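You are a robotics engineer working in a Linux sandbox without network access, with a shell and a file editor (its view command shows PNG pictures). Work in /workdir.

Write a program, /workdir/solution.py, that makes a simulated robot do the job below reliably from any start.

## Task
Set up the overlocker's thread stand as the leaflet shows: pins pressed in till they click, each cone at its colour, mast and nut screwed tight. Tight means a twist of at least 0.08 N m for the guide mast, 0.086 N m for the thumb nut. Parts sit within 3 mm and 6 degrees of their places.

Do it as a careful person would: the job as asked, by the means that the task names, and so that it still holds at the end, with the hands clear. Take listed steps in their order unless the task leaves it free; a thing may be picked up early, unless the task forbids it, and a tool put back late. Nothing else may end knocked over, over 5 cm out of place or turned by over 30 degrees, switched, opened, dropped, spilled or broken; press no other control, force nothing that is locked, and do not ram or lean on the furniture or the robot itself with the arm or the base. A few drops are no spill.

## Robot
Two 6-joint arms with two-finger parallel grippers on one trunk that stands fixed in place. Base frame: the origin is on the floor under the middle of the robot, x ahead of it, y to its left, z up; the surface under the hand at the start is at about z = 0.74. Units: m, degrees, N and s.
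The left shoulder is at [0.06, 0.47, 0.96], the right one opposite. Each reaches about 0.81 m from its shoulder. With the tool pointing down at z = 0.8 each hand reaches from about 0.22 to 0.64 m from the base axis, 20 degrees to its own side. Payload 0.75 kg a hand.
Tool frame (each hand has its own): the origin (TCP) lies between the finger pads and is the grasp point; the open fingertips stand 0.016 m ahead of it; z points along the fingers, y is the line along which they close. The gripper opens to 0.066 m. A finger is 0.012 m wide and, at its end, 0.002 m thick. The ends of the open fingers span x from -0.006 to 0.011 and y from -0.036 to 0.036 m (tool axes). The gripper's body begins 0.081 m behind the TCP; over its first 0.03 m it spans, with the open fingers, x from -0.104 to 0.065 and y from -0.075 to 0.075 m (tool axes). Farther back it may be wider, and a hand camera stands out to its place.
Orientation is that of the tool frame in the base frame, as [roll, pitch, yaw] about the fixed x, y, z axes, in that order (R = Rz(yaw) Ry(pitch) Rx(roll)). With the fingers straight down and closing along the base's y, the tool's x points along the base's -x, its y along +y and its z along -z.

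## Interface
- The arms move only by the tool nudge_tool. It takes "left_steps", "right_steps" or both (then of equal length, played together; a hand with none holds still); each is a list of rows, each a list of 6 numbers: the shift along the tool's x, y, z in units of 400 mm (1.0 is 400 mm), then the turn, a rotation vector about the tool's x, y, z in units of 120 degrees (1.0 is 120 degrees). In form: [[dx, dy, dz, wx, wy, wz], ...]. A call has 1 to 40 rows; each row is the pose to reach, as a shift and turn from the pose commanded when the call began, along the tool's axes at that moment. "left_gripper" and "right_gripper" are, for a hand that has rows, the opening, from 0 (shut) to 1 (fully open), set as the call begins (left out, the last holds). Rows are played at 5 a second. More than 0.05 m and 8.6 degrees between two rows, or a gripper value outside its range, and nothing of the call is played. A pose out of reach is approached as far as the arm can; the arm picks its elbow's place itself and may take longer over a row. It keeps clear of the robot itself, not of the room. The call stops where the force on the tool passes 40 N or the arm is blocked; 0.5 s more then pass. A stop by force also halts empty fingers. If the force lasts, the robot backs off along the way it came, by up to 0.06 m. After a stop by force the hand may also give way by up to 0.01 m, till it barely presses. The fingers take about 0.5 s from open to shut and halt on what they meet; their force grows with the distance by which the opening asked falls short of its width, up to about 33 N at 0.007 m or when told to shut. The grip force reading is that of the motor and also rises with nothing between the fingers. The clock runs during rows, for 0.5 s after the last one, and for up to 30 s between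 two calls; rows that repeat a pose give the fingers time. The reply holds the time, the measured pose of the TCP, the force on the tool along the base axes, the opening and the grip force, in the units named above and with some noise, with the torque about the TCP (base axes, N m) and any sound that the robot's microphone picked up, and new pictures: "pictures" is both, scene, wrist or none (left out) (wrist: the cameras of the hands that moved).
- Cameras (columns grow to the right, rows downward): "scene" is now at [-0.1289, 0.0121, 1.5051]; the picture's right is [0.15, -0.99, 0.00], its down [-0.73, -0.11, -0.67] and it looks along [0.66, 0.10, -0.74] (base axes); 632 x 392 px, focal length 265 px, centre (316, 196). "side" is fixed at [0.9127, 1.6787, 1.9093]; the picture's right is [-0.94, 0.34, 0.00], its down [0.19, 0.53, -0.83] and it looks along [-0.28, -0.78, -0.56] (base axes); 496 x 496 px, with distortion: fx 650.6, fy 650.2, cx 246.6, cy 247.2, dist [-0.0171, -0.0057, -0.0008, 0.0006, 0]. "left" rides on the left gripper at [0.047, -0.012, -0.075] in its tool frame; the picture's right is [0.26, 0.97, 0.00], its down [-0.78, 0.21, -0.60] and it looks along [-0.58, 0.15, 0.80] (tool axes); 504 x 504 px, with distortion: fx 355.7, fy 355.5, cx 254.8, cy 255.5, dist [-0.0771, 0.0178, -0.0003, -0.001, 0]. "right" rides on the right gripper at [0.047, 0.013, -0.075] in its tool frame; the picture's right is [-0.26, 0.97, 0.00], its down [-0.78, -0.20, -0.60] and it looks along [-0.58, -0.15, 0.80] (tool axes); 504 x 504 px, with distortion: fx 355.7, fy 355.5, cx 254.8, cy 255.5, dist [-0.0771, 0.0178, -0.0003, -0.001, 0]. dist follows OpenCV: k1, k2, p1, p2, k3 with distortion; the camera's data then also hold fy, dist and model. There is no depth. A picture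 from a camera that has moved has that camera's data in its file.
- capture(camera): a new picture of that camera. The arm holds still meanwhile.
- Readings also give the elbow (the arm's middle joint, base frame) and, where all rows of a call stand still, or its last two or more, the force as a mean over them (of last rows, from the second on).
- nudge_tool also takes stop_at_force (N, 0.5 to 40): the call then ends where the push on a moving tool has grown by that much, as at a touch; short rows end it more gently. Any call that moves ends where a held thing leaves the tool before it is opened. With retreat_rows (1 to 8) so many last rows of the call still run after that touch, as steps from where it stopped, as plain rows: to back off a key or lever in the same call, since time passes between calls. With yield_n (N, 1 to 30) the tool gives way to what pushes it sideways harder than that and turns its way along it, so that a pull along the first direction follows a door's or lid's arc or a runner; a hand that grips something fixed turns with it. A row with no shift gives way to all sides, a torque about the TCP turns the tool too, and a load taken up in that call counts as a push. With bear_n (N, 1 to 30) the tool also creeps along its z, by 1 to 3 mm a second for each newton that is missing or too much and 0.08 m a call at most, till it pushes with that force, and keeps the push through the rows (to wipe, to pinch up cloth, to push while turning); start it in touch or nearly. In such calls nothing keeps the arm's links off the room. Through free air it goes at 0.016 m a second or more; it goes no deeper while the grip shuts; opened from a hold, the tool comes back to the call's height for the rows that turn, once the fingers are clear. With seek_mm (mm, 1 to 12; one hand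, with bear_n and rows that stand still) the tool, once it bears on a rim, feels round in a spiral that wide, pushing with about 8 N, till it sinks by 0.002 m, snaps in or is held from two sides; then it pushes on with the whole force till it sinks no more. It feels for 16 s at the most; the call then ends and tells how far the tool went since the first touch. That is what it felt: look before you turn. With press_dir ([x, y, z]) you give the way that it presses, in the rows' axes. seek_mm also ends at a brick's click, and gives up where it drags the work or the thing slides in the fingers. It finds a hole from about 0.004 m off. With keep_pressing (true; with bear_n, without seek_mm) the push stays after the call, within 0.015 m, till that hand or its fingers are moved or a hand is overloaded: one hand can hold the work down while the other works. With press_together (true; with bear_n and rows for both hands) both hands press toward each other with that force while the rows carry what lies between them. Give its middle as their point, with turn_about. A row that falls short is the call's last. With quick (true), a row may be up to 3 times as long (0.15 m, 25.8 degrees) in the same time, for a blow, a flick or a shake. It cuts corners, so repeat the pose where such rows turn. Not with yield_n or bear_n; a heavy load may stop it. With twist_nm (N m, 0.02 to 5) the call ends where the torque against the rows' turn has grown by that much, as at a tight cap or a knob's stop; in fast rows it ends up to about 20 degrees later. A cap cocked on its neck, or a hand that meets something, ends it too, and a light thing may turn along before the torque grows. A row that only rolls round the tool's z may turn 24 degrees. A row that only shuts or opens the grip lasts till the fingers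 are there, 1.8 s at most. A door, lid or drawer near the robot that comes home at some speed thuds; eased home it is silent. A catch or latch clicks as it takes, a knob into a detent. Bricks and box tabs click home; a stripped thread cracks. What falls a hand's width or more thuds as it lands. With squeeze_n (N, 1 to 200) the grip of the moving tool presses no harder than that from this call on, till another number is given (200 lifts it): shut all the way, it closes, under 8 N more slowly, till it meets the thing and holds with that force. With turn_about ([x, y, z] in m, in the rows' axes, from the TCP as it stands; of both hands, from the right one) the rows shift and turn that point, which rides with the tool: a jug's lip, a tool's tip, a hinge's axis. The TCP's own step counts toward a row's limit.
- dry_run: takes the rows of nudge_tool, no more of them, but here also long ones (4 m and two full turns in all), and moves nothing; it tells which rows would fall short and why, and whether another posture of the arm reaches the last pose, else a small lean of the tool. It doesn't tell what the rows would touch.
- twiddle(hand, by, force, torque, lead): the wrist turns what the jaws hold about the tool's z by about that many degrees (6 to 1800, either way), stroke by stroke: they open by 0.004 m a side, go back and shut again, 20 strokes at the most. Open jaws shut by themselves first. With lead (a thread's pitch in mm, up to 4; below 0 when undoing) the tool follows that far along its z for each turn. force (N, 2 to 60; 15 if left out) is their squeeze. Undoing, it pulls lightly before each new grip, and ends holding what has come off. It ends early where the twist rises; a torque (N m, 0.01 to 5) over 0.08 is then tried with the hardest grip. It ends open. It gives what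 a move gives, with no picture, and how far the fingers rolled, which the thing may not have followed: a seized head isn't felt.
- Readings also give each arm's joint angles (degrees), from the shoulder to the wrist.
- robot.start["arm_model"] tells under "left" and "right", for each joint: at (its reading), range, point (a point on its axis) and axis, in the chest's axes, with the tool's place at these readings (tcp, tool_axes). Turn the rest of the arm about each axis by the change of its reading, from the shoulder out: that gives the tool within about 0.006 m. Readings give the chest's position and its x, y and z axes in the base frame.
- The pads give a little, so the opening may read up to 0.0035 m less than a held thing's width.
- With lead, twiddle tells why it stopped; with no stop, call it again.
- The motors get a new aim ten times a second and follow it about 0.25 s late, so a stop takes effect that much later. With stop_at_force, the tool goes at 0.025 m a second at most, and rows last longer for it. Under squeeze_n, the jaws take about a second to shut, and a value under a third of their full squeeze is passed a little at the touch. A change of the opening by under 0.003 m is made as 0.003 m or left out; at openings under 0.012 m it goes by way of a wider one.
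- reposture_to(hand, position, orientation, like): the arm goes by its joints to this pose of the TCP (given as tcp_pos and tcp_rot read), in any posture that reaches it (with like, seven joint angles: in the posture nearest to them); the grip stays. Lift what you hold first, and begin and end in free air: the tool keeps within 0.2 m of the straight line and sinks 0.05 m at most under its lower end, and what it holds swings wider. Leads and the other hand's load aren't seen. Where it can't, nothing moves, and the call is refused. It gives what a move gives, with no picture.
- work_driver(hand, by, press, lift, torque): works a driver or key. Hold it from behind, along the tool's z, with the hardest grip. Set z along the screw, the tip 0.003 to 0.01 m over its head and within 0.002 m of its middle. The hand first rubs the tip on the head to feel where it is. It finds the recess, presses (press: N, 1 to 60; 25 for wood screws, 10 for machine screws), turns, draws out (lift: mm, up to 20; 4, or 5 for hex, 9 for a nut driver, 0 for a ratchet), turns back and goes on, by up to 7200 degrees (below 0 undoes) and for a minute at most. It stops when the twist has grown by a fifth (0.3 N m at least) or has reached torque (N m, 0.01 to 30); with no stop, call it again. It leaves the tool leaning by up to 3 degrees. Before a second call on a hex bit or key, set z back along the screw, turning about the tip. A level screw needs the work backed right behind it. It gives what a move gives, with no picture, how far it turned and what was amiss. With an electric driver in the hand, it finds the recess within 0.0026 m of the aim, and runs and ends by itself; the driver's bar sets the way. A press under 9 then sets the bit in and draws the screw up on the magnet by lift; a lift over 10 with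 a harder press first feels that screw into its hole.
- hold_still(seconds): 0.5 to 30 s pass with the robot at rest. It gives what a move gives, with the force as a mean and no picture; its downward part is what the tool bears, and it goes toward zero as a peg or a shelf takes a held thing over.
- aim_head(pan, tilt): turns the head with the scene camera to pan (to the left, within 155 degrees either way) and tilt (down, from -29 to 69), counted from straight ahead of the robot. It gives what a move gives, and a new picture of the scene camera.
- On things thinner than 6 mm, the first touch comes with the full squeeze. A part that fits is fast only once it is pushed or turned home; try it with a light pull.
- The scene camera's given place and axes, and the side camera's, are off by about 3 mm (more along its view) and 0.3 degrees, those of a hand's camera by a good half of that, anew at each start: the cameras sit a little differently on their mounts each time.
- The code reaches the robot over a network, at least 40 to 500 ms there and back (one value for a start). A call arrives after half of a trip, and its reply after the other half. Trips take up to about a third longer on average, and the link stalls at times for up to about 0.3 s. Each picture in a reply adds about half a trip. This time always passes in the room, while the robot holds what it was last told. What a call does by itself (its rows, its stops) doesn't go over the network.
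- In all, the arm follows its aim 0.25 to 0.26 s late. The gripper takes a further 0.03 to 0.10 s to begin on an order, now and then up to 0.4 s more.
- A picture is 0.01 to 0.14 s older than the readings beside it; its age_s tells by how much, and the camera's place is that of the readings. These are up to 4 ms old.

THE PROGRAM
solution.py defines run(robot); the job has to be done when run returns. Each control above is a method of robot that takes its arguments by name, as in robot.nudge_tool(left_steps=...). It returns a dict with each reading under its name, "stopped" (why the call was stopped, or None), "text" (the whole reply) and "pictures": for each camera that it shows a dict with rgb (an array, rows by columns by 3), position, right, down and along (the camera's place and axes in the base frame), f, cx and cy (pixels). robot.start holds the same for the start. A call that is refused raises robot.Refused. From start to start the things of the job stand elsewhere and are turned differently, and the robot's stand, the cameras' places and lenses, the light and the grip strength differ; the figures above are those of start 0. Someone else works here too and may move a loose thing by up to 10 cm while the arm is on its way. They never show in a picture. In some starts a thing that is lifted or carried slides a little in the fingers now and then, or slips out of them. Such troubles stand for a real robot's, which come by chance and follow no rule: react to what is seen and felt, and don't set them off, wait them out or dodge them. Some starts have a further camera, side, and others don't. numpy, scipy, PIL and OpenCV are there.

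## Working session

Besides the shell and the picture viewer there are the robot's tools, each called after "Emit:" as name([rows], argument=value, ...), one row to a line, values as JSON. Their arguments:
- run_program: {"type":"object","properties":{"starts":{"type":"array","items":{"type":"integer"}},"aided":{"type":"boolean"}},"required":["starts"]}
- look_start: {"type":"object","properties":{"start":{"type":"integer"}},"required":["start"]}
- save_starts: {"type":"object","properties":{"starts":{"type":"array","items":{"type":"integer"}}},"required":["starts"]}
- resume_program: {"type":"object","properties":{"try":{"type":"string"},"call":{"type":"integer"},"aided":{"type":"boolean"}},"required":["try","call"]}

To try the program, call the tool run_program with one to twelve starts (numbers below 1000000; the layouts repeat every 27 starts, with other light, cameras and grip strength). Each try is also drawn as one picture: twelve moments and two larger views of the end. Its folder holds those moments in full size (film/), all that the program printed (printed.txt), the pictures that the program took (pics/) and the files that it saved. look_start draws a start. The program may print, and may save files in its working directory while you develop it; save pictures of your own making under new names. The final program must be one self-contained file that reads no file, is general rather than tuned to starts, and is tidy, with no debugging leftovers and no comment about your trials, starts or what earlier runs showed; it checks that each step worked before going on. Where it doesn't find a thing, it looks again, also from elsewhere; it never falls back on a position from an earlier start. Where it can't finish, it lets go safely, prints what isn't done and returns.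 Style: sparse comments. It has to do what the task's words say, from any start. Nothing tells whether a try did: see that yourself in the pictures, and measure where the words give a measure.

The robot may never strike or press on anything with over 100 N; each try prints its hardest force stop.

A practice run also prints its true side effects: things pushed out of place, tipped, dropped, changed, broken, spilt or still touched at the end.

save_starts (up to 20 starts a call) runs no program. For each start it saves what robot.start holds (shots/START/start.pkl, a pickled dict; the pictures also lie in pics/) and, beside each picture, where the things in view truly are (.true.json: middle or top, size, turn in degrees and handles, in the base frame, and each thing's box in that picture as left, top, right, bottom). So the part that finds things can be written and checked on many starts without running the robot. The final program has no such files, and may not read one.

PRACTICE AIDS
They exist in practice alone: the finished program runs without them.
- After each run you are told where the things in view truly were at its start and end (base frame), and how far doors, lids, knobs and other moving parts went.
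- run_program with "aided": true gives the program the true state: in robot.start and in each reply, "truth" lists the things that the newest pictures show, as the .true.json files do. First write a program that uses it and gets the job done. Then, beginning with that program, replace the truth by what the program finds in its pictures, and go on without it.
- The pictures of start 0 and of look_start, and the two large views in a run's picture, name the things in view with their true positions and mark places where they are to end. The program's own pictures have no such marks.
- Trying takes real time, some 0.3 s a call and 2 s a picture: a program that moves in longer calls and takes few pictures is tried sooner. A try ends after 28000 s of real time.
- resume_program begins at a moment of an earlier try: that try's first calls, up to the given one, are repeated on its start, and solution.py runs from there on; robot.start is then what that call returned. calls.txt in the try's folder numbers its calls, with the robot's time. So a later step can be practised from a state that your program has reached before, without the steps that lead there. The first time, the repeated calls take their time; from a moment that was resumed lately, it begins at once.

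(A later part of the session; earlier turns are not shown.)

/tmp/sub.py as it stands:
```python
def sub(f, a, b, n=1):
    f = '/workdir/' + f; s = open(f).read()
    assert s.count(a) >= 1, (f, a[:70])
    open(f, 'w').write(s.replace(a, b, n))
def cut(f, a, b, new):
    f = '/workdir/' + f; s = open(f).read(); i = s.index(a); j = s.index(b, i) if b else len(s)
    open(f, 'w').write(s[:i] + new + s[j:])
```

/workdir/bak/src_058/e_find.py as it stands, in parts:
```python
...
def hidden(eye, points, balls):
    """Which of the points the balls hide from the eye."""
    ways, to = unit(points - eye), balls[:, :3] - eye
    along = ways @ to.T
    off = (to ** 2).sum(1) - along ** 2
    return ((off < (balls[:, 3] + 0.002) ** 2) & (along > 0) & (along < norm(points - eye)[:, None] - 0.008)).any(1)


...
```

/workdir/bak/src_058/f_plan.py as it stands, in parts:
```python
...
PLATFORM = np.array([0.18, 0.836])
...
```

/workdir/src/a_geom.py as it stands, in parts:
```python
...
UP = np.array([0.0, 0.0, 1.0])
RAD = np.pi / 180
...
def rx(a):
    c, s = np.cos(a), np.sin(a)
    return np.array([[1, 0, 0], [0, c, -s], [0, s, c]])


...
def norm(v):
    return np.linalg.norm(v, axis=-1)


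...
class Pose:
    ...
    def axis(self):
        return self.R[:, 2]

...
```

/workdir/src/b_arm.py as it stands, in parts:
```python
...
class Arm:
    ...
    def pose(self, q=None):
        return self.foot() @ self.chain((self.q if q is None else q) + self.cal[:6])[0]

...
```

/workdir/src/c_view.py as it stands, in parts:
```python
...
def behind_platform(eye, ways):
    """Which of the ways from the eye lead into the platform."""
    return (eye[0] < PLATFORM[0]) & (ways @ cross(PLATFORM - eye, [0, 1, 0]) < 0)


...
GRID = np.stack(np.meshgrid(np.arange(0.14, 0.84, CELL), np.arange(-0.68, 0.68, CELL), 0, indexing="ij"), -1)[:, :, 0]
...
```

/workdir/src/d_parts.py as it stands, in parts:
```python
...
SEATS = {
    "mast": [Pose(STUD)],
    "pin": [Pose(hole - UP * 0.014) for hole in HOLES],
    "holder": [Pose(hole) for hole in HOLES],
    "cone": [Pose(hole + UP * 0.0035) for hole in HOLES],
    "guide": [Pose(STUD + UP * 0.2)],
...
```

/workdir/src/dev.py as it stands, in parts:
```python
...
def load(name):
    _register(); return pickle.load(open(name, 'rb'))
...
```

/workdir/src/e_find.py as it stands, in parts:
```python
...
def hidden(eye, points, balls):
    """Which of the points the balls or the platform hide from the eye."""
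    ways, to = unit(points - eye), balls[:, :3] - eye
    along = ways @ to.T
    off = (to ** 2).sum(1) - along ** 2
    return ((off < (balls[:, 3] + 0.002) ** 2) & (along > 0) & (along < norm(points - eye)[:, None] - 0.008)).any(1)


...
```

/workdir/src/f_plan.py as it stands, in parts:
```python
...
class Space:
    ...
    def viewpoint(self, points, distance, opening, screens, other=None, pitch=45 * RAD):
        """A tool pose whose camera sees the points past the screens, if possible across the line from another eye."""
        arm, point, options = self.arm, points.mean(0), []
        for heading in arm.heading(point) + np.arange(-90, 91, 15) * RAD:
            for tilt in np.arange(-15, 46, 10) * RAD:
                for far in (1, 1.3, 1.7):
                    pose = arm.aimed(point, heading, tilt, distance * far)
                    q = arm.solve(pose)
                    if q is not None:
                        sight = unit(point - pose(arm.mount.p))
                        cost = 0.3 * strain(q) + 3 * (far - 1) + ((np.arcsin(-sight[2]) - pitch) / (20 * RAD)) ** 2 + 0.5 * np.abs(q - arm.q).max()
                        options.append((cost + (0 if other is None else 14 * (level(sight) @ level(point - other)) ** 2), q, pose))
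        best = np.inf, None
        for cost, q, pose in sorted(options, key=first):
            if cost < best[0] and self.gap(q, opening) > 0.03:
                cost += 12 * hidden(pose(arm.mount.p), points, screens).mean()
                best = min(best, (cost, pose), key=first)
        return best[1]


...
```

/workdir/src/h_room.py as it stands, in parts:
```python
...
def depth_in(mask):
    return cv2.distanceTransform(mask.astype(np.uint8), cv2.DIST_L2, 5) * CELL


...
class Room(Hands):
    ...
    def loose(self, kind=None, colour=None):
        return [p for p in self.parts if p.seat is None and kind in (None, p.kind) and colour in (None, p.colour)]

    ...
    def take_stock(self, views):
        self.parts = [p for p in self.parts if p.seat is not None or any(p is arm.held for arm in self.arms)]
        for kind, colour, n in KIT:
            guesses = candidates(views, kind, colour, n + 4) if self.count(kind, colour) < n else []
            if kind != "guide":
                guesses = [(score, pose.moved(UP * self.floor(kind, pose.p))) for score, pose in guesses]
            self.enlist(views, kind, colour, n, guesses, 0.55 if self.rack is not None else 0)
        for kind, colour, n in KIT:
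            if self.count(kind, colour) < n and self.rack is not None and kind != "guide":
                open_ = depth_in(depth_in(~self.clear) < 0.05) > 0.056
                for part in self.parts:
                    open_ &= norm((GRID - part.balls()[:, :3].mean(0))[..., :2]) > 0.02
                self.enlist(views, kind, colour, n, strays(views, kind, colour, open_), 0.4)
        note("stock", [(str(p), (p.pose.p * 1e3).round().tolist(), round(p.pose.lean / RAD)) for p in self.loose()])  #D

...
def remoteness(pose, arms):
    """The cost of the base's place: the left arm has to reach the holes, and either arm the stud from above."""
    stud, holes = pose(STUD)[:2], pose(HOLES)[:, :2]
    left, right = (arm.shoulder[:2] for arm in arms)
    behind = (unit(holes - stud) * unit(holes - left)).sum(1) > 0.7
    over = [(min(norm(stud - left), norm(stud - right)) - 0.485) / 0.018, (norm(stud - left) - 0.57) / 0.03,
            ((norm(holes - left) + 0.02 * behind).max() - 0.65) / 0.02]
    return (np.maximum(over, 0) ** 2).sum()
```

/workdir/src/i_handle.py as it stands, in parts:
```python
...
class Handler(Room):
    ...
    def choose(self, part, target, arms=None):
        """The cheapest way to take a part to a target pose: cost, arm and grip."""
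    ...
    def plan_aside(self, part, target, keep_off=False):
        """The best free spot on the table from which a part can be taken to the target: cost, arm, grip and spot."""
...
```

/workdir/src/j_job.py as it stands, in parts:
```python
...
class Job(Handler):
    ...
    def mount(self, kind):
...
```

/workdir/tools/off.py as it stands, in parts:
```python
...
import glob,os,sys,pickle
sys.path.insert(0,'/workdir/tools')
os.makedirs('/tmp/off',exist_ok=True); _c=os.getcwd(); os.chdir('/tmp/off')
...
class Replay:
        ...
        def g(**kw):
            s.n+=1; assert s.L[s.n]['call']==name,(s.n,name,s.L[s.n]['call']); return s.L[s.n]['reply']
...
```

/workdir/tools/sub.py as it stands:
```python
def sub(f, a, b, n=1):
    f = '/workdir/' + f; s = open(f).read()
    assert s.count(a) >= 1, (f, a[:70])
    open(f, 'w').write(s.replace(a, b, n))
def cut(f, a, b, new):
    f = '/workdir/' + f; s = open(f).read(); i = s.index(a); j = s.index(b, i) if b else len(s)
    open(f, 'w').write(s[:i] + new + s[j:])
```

```bash
cd /workdir && cat > /tmp/ed.py <<'E'
import sys; sys.path.insert(0,'/workdir/tools')
from sub import *
sub('src/e_find.py','''    """Which of the points the balls or the platform hide from the eye."""''','''    """Which of the points the balls hide from the eye."""''')
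sub('src/f_plan.py','''                cost += 12 * hidden(pose(arm.mount.p), points, screens).mean()
''','''                eye = pose(arm.mount.p)
                cost += 12 * (hidden(eye, points, screens) | behind_platform(eye, points - 0.02 * UP - eye)).mean()
''')
sub('src/h_room.py','''open_ = depth_in(depth_in(~self.clear) < 0.05) > 0.056
''','''open_ = (depth_in(depth_in(~self.clear) < 0.05) > 0.056) & (GRID[..., 0] > PLATFORM[0] + 0.015)
''')
sub('src/h_room.py','''((norm(holes - left) + 0.02 * behind).max() - 0.65) / 0.02]''','''((norm(holes - left) + 0.02 * behind).max() - 0.65) / 0.02, (PLATFORM[0] + 0.085 - holes[:, 0].min()) / 0.025]''')
E
python3 /tmp/ed.py; cat > /tmp/ly.py <<'E'
import sys; sys.path.insert(0,'/workdir/tools')
from off import *
for f in sorted(glob.glob('/workdir/runs/058_start76/round*.pkl')):
    J,views=load(f); J.parts=[p for p in J.parts if not (p.kind=='pin' and p.lying)]
    import io; note=lambda *a:None
    J.take_stock(views); print(f[-7:],len(views),[(p.pose(UP*.045),round(p.pose.lean/RAD)) for p in J.loose('pin') if p.lying],len(J.parts))
E
python3 /tmp/ly.py
```

```text
stock [('pin', [449.0, 390.0, 746.0], 0), ('pin', [449.0, 350.0, 746.0], 0), ('pin', [448.0, 430.0, 746.0], 0), ('holder', [556.0, 224.0, 740.0], 0), ('holder', [551.0, 115.0, 740.0], 0), ('holder', [564.0, -2.0, 740.0], 0), ('holder', [247.0, -282.0, 740.0], 0), ('yellow cone', [497.0, -339.0, 741.0], 0), ('green cone', [380.0, -245.0, 740.0], 0), ('red cone', [368.0, -382.0, 740.0], 0), ('blue cone', [478.0, -209.0, 740.0], 0), ('guide', [263.0, 320.0, 744.0], 9), ('nut', [597.0, -499.0, 740.0], 0), ('pin', [351.0, -244.0, 743.0], 89)]
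203.pkl 14 [(array([ 0.32, -0.21,  0.74]), 89)] 15
stock [('pin', [449.0, 390.0, 746.0], 0), ('pin', [449.0, 350.0, 746.0], 0), ('pin', [448.0, 430.0, 746.0], 0), ('holder', [556.0, 224.0, 740.0], 0), ('holder', [564.0, -2.0, 740.0], 0), ('holder', [551.0, 115.0, 740.0], 0), ('holder', [247.0, -282.0, 740.0], 0), ('yellow cone', [497.0, -339.0, 741.0], 0), ('green cone', [380.0, -245.0, 740.0], 0), ('red cone', [368.0, -382.0, 740.0], 0), ('blue cone', [478.0, -209.0, 740.0], 0), ('guide', [263.0, 320.0, 744.0], 8), ('nut', [597.0, -499.0, 740.0], 0), ('pin', [351.0, -244.0, 743.0], 89)]
207.pkl 18 [(array([ 0.32, -0.21,  0.74]), 89)] 15
stock [('pin', [449.0, 390.0, 746.0], 0), ('pin', [449.0, 350.0, 746.0], 0), ('pin', [448.0, 430.0, 746.0], 0), ('holder', [556.0, 224.0, 740.0], 0), ('holder', [564.0, -2.0, 740.0], 0), ('holder', [551.0, 115.0, 740.0], 0), ('holder', [247.0, -282.0, 740.0], 0), ('yellow cone', [497.0, -339.0, 741.0], 0), ('green cone', [380.0, -245.0, 740.0], 0), ('red cone', [368.0, -382.0, 740.0], 0), ('blue cone', [478.0, -209.0, 740.0], 0), ('guide', [263.0, 320.0, 744.0], 8), ('nut', [597.0, -499.0, 740.0], 0), ('pin', [297.0, -171.0, 741.0], 89)]
211.pkl 22 [(array([ 0.32, -0.21,  0.74]), 89)] 15
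stock [('holder', [556.0, 224.0, 740.0], 0), ('holder', [551.0, 115.0, 740.0], 0), ('holder', [564.0, -2.0, 740.0], 0), ('holder', [247.0, -282.0, 740.0], 0), ('yellow cone', [497.0, -340.0, 741.0], 0), ('green cone', [380.0, -245.0, 740.0], 0), ('red cone', [368.0, -382.0, 740.0], 0), ('blue cone', [478.0, -210.0, 740.0], 0), ('guide', [263.0, 320.0, 745.0], 8), ('nut', [597.0, -499.0, 740.0], 0), ('pin', [351.0, -245.0, 743.0], 90)]
376.pkl 14 [(array([ 0.32, -0.21,  0.74]), 90)] 15
stock [('holder', [556.0, 224.0, 740.0], 0), ('holder', [551.0, 115.0, 740.0], 0), ('holder', [564.0, -2.0, 740.0], 0), ('holder', [247.0, -282.0, 740.0], 0), ('yellow cone', [497.0, -340.0, 741.0], 0), ('green cone', [380.0, -245.0, 740.0], 0), ('red cone', [368.0, -382.0, 740.0], 0), ('blue cone', [478.0, -209.0, 740.0], 0), ('guide', [263.0, 320.0, 745.0], 8), ('nut', [597.0, -500.0, 740.0], 0), ('pin', [296.0, -171.0, 742.0], 90)]
380.pkl 18 [(array([ 0.32, -0.21,  0.74]), 90)] 15
stock [('holder', [556.0, 224.0, 740.0], 0), ('holder', [551.0, 115.0, 740.0], 0), ('holder', [564.0, -2.0, 740.0], 0), ('holder', [247.0, -282.0, 740.0], 0), ('yellow cone', [497.0, -340.0, 740.0], 0), ('green cone', [380.0, -245.0, 740.0], 0), ('red cone', [368.0, -382.0, 740.0], 0), ('blue cone', [477.0, -209.0, 740.0], 0), ('guide', [263.0, 320.0, 745.0], 8), ('nut', [597.0, -499.0, 740.0], 0), ('pin', [297.0, -171.0, 749.0], 93)]
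384.pkl 22 [(array([ 0.32, -0.21,  0.75]), 93)] 15
stock [('holder', [556.0, 224.0, 740.0], 0), ('holder', [550.0, 115.0, 740.0], 0), ('holder', [564.0, -2.0, 740.0], 0), ('holder', [247.0, -282.0, 740.0], 0), ('yellow cone', [497.0, -340.0, 740.0], 0), ('green cone', [380.0, -245.0, 740.0], 0), ('red cone', [368.0, -382.0, 740.0], 0), ('blue cone', [477.0, -209.0, 740.0], 0), ('guide', [263.0, 320.0, 744.0], 9), ('nut', [597.0, -499.0, 740.0], 0), ('pin', [351.0, -244.0, 742.0], 90)]
404.pkl 14 [(array([ 0.32, -0.21,  0.74]), 90)] 15
stock [('holder', [556.0, 224.0, 740.0], 0), ('holder', [550.0, 115.0, 740.0], 0), ('holder', [564.0, -2.0, 740.0], 0), ('holder', [247.0, -282.0, 740.0], 0), ('yellow cone', [497.0, -340.0, 740.0], 0), ('green cone', [380.0, -245.0, 740.0], 0), ('red cone', [368.0, -382.0, 740.0], 0), ('blue cone', [477.0, -209.0, 740.0], 0), ('guide', [263.0, 320.0, 744.0], 9), ('nut', [597.0, -499.0, 740.0], 0), ('pin', [351.0, -244.0, 742.0], 90)]
408.pkl 18 [(array([ 0.32, -0.21,  0.74]), 90)] 15
stock [('holder', [556.0, 224.0, 740.0], 0), ('holder', [550.0, 115.0, 740.0], 0), ('holder', [564.0, -2.0, 740.0], 0), ('holder', [247.0, -282.0, 740.0], 0), ('yellow cone', [497.0, -340.0, 740.0], 0), ('green cone', [380.0, -245.0, 740.0], 0), ('red cone', [368.0, -382.0, 740.0], 0), ('blue cone', [477.0, -209.0, 740.0], 0), ('guide', [263.0, 320.0, 744.0], 9), ('nut', [597.0, -500.0, 740.0], 0), ('pin', [351.0, -244.0, 742.0], 90)]
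412.pkl 22 [(array([ 0.32, -0.21,  0.74]), 90)] 15
stock [('holder', [556.0, 224.0, 740.0], 0), ('holder', [551.0, 115.0, 740.0], 0), ('holder', [564.0, -2.0, 740.0], 0), ('holder', [247.0, -282.0, 740.0], 0), ('yellow cone', [497.0, -339.0, 740.0], 0), ('green cone', [380.0, -245.0, 740.0], 0), ('red cone', [368.0, -382.0, 740.0], 0), ('blue cone', [477.0, -209.0, 740.0], 0), ('guide', [263.0, 320.0, 744.0], 7), ('nut', [597.0, -499.0, 740.0], 0), ('pin', [351.0, -244.0, 742.0], 90)]
431.pkl 14 [(array([ 0.32, -0.21,  0.74]), 90)] 15
stock [('holder', [556.0, 224.0, 740.0], 0), ('holder', [551.0, 115.0, 739.0], 0), ('holder', [564.0, -2.0, 740.0], 0), ('holder', [247.0, -282.0, 740.0], 0), ('yellow cone', [497.0, -339.0, 740.0], 0), ('green cone', [380.0, -245.0, 740.0], 0), ('red cone', [368.0, -382.0, 740.0], 0), ('blue cone', [477.0, -209.0, 740.0], 0), ('guide', [263.0, 320.0, 744.0], 9), ('nut', [597.0, -499.0, 740.0], 0), ('pin', [351.0, -244.0, 742.0], 90)]
436.pkl 18 [(array([ 0.32, -0.21,  0.74]), 90)] 15
stock [('holder', [550.0, 115.0, 740.0], 0), ('holder', [556.0, 224.0, 740.0], 0), ('holder', [564.0, -2.0, 740.0], 0), ('holder', [247.0, -282.0, 740.0], 0), ('yellow cone', [497.0, -339.0, 740.0], 0), ('green cone', [380.0, -245.0, 740.0], 0), ('red cone', [368.0, -382.0, 740.0], 0), ('blue cone', [477.0, -209.0, 740.0], 0), ('guide', [263.0, 320.0, 744.0], 9), ('nut', [597.0, -499.0, 740.0], 0), ('pin', [351.0, -244.0, 742.0], 90)]
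440.pkl 22 [(array([ 0.32, -0.21,  0.74]), 90)] 15
stock [('holder', [551.0, 115.0, 740.0], 0), ('holder', [556.0, 224.0, 740.0], 0), ('holder', [564.0, -2.0, 740.0], 0), ('holder', [247.0, -282.0, 740.0], 0), ('yellow cone', [497.0, -340.0, 741.0], 0), ('green cone', [380.0, -246.0, 740.0], 0), ('red cone', [368.0, -382.0, 741.0], 0), ('blue cone', [478.0, -210.0, 739.0], 0), ('guide', [263.0, 320.0, 744.0], 9), ('nut', [597.0, -499.0, 740.0], 0), ('pin', [350.0, -245.0, 743.0], 90)]
460.pkl 14 [(array([ 0.32, -0.21,  0.74]), 90)] 15
stock [('holder', [551.0, 115.0, 740.0], 0), ('holder', [556.0, 224.0, 740.0], 0), ('holder', [564.0, -2.0, 740.0], 0), ('holder', [247.0, -282.0, 740.0], 0), ('yellow cone', [497.0, -340.0, 741.0], 0), ('green cone', [380.0, -246.0, 740.0], 0), ('red cone', [368.0, -382.0, 740.0], 0), ('blue cone', [477.0, -210.0, 740.0], 0), ('guide', [263.0, 320.0, 744.0], 9), ('nut', [597.0, -499.0, 740.0], 0), ('pin', [350.0, -245.0, 743.0], 90)]
464.pkl 18 [(array([ 0.32, -0.21,  0.74]), 90)] 15
stock [('holder', [551.0, 115.0, 740.0], 0), ('holder', [556.0, 224.0, 740.0], 0), ('holder', [564.0, -2.0, 740.0], 0), ('holder', [247.0, -282.0, 740.0], 0), ('yellow cone', [497.0, -340.0, 740.0], 0), ('green cone', [380.0, -246.0, 740.0], 0), ('red cone', [368.0, -382.0, 740.0], 0), ('blue cone', [477.0, -210.0, 740.0], 0), ('guide', [263.0, 320.0, 744.0], 9), ('nut', [597.0, -499.0, 740.0], 0), ('pin', [350.0, -245.0, 743.0], 90)]
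469.pkl 22 [(array([ 0.32, -0.21,  0.74]), 90)] 15
```

```bash
cd /workdir && cat > /tmp/ly2.py <<'E'
import sys; sys.path.insert(0,'/workdir/tools')
from off import *
J=load('/workdir/runs/058_start76/ck_pin3.pkl'); pin=J.loose('pin')[0]; tgt=J.base.pose@SEATS['pin'][2]
for a in J.arms: a.failed=[]
for gone in ((),('green cone',),('green cone','holder'),('green cone','blue cone','red cone','holder')):
  keepers=J.parts; J.parts=[p for p in J.parts if str(p) not in gone]
  for flip in (0,1):
    t=time.time(); c,a,g=J.choose(pin,None); c2=J.choose(pin,tgt)[0]; pl=J.plan_aside(pin,tgt) if c<np.inf else [np.inf]
    print(gone,flip,pin.pose.axis,round(c,1),a and a.name,g and round(np.arccos(-g.axis[2])/RAD),'direct',round(c2,1),'aside',round(pl[0],1),round(time.time()-t))
    pin.pose=pin.pose@Pose(UP*.09,rx(np.pi))
  J.parts=keepers
E
python3 /tmp/ly2.py
```

```text
() 0 [ 0.59 -0.81  0.01] inf None None direct inf aside inf 1
() 1 [-0.59  0.81 -0.01] 7.7 right 85 direct inf aside 10.5 23
('green cone',) 0 [ 0.59 -0.81  0.01] 6.4 right 85 direct 9.2 aside 9.2 24
('green cone',) 1 [-0.59  0.81 -0.01] 7.7 right 85 direct 13.1 aside 10.5 22
('green cone', 'holder') 0 [ 0.59 -0.81  0.01] 6.4 right 85 direct 9.2 aside 9.2 23
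('green cone', 'holder') 1 [-0.59  0.81 -0.01] 7.7 right 85 direct 13.1 aside 10.5 22
('green cone', 'blue cone', 'red cone', 'holder') 0 [ 0.59 -0.81  0.01] 6.4 right 85 direct 9.2 aside 9.2 21
('green cone', 'blue cone', 'red cone', 'holder') 1 [-0.59  0.81 -0.01] 7.7 right 85 direct 11.9 aside 10.5 20
```

```bash
cd /workdir; grep -H "^  held [0-9]" runs/05[468]_*/out.txt | awk '$4<0.47' | cut -c1-170; for s in 72 70; do echo == $s; awk '/STEP put nut/,/JUDGE/' runs/058_start$s/out.txt | grep "askew\|^swing\|stroke\|STEP\|TROUBLE\|uide'" | sed 's/\[[^]]*\] T:[^ ]*//' | cut -c1-150 | head -70; done
```

```text
runs/054_start17/out.txt:  held 86 0.38 [ 3.76 -5.78 -3.93] [-2.72 -3.2   0.02] T:2.7,3.0,z0.3,tilt7/4.2
runs/054_start17/out.txt:  held 80 0.35 [0.12 0.36 0.03] [ 0.24 -0.3   0.  ] T:3.4,2.7,z-0.3,tilt5/0.2
runs/056_start61/out.txt:  held 54 0.46 [ 0.51 -0.46  0.12] [ 0.34 -0.61 -0.  ] T:-1.3,-1.2,z0.3,tilt0/1.0
runs/056_start61/out.txt:  held 94 0.45 [-1.1  -1.37 -3.4 ] [-0.58  0.48  0.04] T:1.6,0.3,z-0.6,tilt0/0.6
runs/058_start72/out.txt:  held 50 0.45 [-1.72 -0.09  0.32] [ 1.29 -0.08  0.01] T:0.4,-0.8,z-0.8,tilt1/1.7
runs/058_start72/out.txt:  held 49 0.45 [ 0.13 -0.38  0.11] [ 1.06 -0.83  0.04] T:-0.4,-0.0,z-0.9,tilt0/1.0
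runs/058_start76/out.txt:  held 15 0.15 [-4.26 -5.52  9.05] [-3.94  1.7  -0.08] T:-20.6,-8.7,z4.6,tilt55/6.5
== 72
STEP put nut 1 of 1 in its place
STEP set the guide straight
  askew 100 1.0 -1.0  yaw-1
  stroke 150 [ 3.61  2.4  21.5 ] 0.0285 0.03 149 [-0.66 -0.16 -0.24] 0
  stroke 10 [-0.61  0.63  0.62] 0.029 0.03 10 [-0.99  0.78  0.97] 0
  askew 90 0.92 -0.8  yaw-1
  stroke 150 [ 1.15  0.08 21.51] 0.0285 0.03 149 [-0.03 -0.19  0.19] 0
  stroke 4 [-0.57  0.97  1.24] 0.0285 0.07 4 [-1.06  0.66  1.6 ] 0
  askew 101 1.0 -0.7  yaw-1
  stroke 150 [ 0.23  0.32 21.85] 0.0291 0.0 150 [-0.2  -0.27  0.18] 0
  stroke 24 [-0.56 -0.01  0.51] 0.0285 0.04 24 [-0.04  0.14  0.62] 0
  askew 89 0.9 -0.6  yaw0
  stroke 79 [-0.57 -0.04 21.18] 0.0291 0.03 79 [-0.35  0.28 -1.4 ] 0
  askew 87 0.91 -0.4  yaw0
  stroke 150 [ 0.9  -0.87 22.37] 0.0293 0.06 150 [-0.34 -0.1   0.51] 0
  stroke 19 [-0.88 -0.76  2.31] 0.029 0.03 19 [-0.35 -0.37 -0.44] 0
  askew 91 0.94 -8.0  yaw-8
  stroke 58 [ 1.68  0.02 21.93] 0.0285 0.06 58 [-0.32 -0.04 -0.1 ] 0
  askew 90 0.96 -21.4  yaw-21
swing 0.8 left [-0.09 -0.06  0.  ] 1
  askew 96 0.96 1.2  yaw1
  stroke 73 [ 1.49  0.14 22.94] 0.0293 0.03 73 [-0.96 -0.97 -0.26] 0
  askew 91 0.95 0.3  yaw1
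STEP screw the nut tight
  stroke 150 [ 1.07 -0.15 22.5 ] 0.0285 0.02 149 [-0.64 -0.11 -1.1 ] 0
  stroke 150 [-0.44  0.68 -0.09] 0.0285 -0.16 -55 [0.02 0.18 0.52] 1
     T:-0.8,-0.4,z0.0,tilt0/0.0 [('uide', -87.0, 0), ('mast', -93.0, 0), (' nut', -8.0, 0)]
  stroke 24 [0.25 0.55 0.45] 0.0286 -0.17 -21 [-0.69 -0.07  0.43] 2
     T:-0.8,-0.4,z0.0,tilt0/0.0 [('uide', -89.0, 0), ('mast', -95.0, 0), (' nut', -10.0, 0)]
STEP check the stand
  askew 102 0.95 -4.9  yaw-5
== 70
STEP put nut 1 of 1 in its place
STEP set the guide straight
  askew 93 0.89 0.6  yaw0
  stroke 150 [ 0.23 -0.81 21.56] 0.0285 0.07 150 [-0.11  0.64 -2.25] 0
  stroke 7 [-0.68  0.18 -1.13] 0.0293 0.03 7 [-0.69  0.42 -1.02] 0
  askew 85 0.87 0.3  yaw0
  stroke 77 [-1.49 -1.95 21.51] 0.0285 0.03 77 [-0.39  0.83  0.11] 0
  askew 85 0.89 -0.0  yaw0
  stroke 60 [-1.68 -0.56 23.28] 0.0293 0.0 60 [-0.29  1.   -2.25] 0
  askew 84 0.88 0.1  yaw0
  stroke 45 [-0.36 -1.83 23.29] 0.0285 0.07 44 [-0.52  1.18 -1.66] 0
  askew 86 0.9 0.1  yaw0
  stroke 55 [ 0.33 -0.89 23.47] 0.0293 0.06 54 [-0.73  0.72  0.12] 0
  askew 85 0.89 -0.0  yaw0
  stroke 50 [ 0.56 -0.39 23.  ] 0.0289 0.02 50 [-0.7   0.56 -0.89] 0
  askew 86 0.9 -0.2  yaw0
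  stroke 51 [-0.2  -0.7  22.15] 0.0289 0.0 51 [-0.52  1.35 -3.74] 0
  askew 84 0.87 -0.1  yaw0
  stroke 52 [-0.38 -0.82 21.5 ] 0.0293 0.11 51 [-0.45 -0.07  0.14] 0
  askew 85 0.89 -0.2  yaw0
  stroke 45 [ 0.98  0.19 21.11] 0.0289 0.04 45 [-0.47 -0.06 -0.24] 0
  askew 84 0.88 -0.3  yaw0
  stroke 45 [-0.52 -0.65 22.43] 0.0285 0.05 45 [-0.84  0.78  0.54] 0
  askew 84 0.88 -1.1  yaw-1
swing 0.7 left [-0.09 -0.06  0.  ] 1
  askew 86 0.9 1.1  yaw1
  stroke 58 [ 0.08  0.61 21.38] 0.0289 0.06 57 [-0.18  1.37 -1.33] 0
  askew 79 0.85 -1.7  yaw-1
swing 0.7 left [-0.09 -0.06  0.  ] 1
  askew 85 0.89 0.8  yaw1
  stroke 45 [ 0.55  1.47 21.98] 0.0293 0.06 44 [-0.64  0.09 -0.09] 0
  askew 78 0.84 -2.8  yaw-3
swing 0.7 left [-0.09 -0.06  0.  ] 1
  askew 85 0.89 0.9  yaw1
  stroke 45 [-0.01 -0.47 23.17] 0.0293 0.01 45 [-0.61  0.94  0.31] 0
TROUBLE set the guide straight : the guide stays askew @ square 1078
STEP set the guide straight
  askew 85 0.9 -19.2  yaw-19
swing 1.0 left [ 0.09 -0.06  0.  ] 20
  askew 82 0.87 1.5  yaw2
STEP screw the nut tight
  stroke 150 [ 1.43 -1.26 21.7 ] 0.0285 0.04 150 [ 0.71  0.67 -0.83] 0
  stroke 150 [-1.13 -0.09  0.49] 0.0285 0.03 149 [0.3  0.58 0.52] 0
  stroke 150 [-0.65 -0.52  1.98] 0.0289 -0.04 -140 [-0.35 -0.97  1.93] 1
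     T:-0.2,-0.0,z-0.0,tilt0/0.0 [('uide', -81.0, 0), ('mast', -97.0, 0), (' nut', -28.0, 0)]
  stroke 24 [-0.45  0.48  1.92] 0.0289 -0.12 -16 [-0.3   0.52  1.8 ] 2
     T:-0.2,-0.0,z-0.0,tilt0/0.0 [('uide', -81.0, 0), ('mast', -97.0, 0), (' nut', -34.0, 0)]
STEP check the stand
  askew 99 0.96 -2.2  yaw-2
```

```bash
cd /workdir && ls && wc -l src/*.py && cat build.sh
```

```text
bak
build.sh
o.sh
oo.sh
pics
runs
shots
solution.py
src
st.sh
start0
tools
v
   124 src/a_geom.py
   223 src/b_arm.py
   220 src/c_view.py
   164 src/d_parts.py
   121 src/dev.py
   217 src/e_find.py
   190 src/f_plan.py
   103 src/g_hands.py
   353 src/h_room.py
   367 src/i_handle.py
   285 src/j_job.py
  2367 total
#!/bin/bash
# no args: final (lines ending in #D stripped); args: dev build with experiment files
cd /workdir
if [ -z "$1" ]; then cat src/[a-z]_*.py | grep -v '#D$' > solution.py; else cat src/[a-z]_*.py src/dev.py "$@" > solution.py; fi
python3 -m py_compile solution.py && rm -rf __pycache__
```

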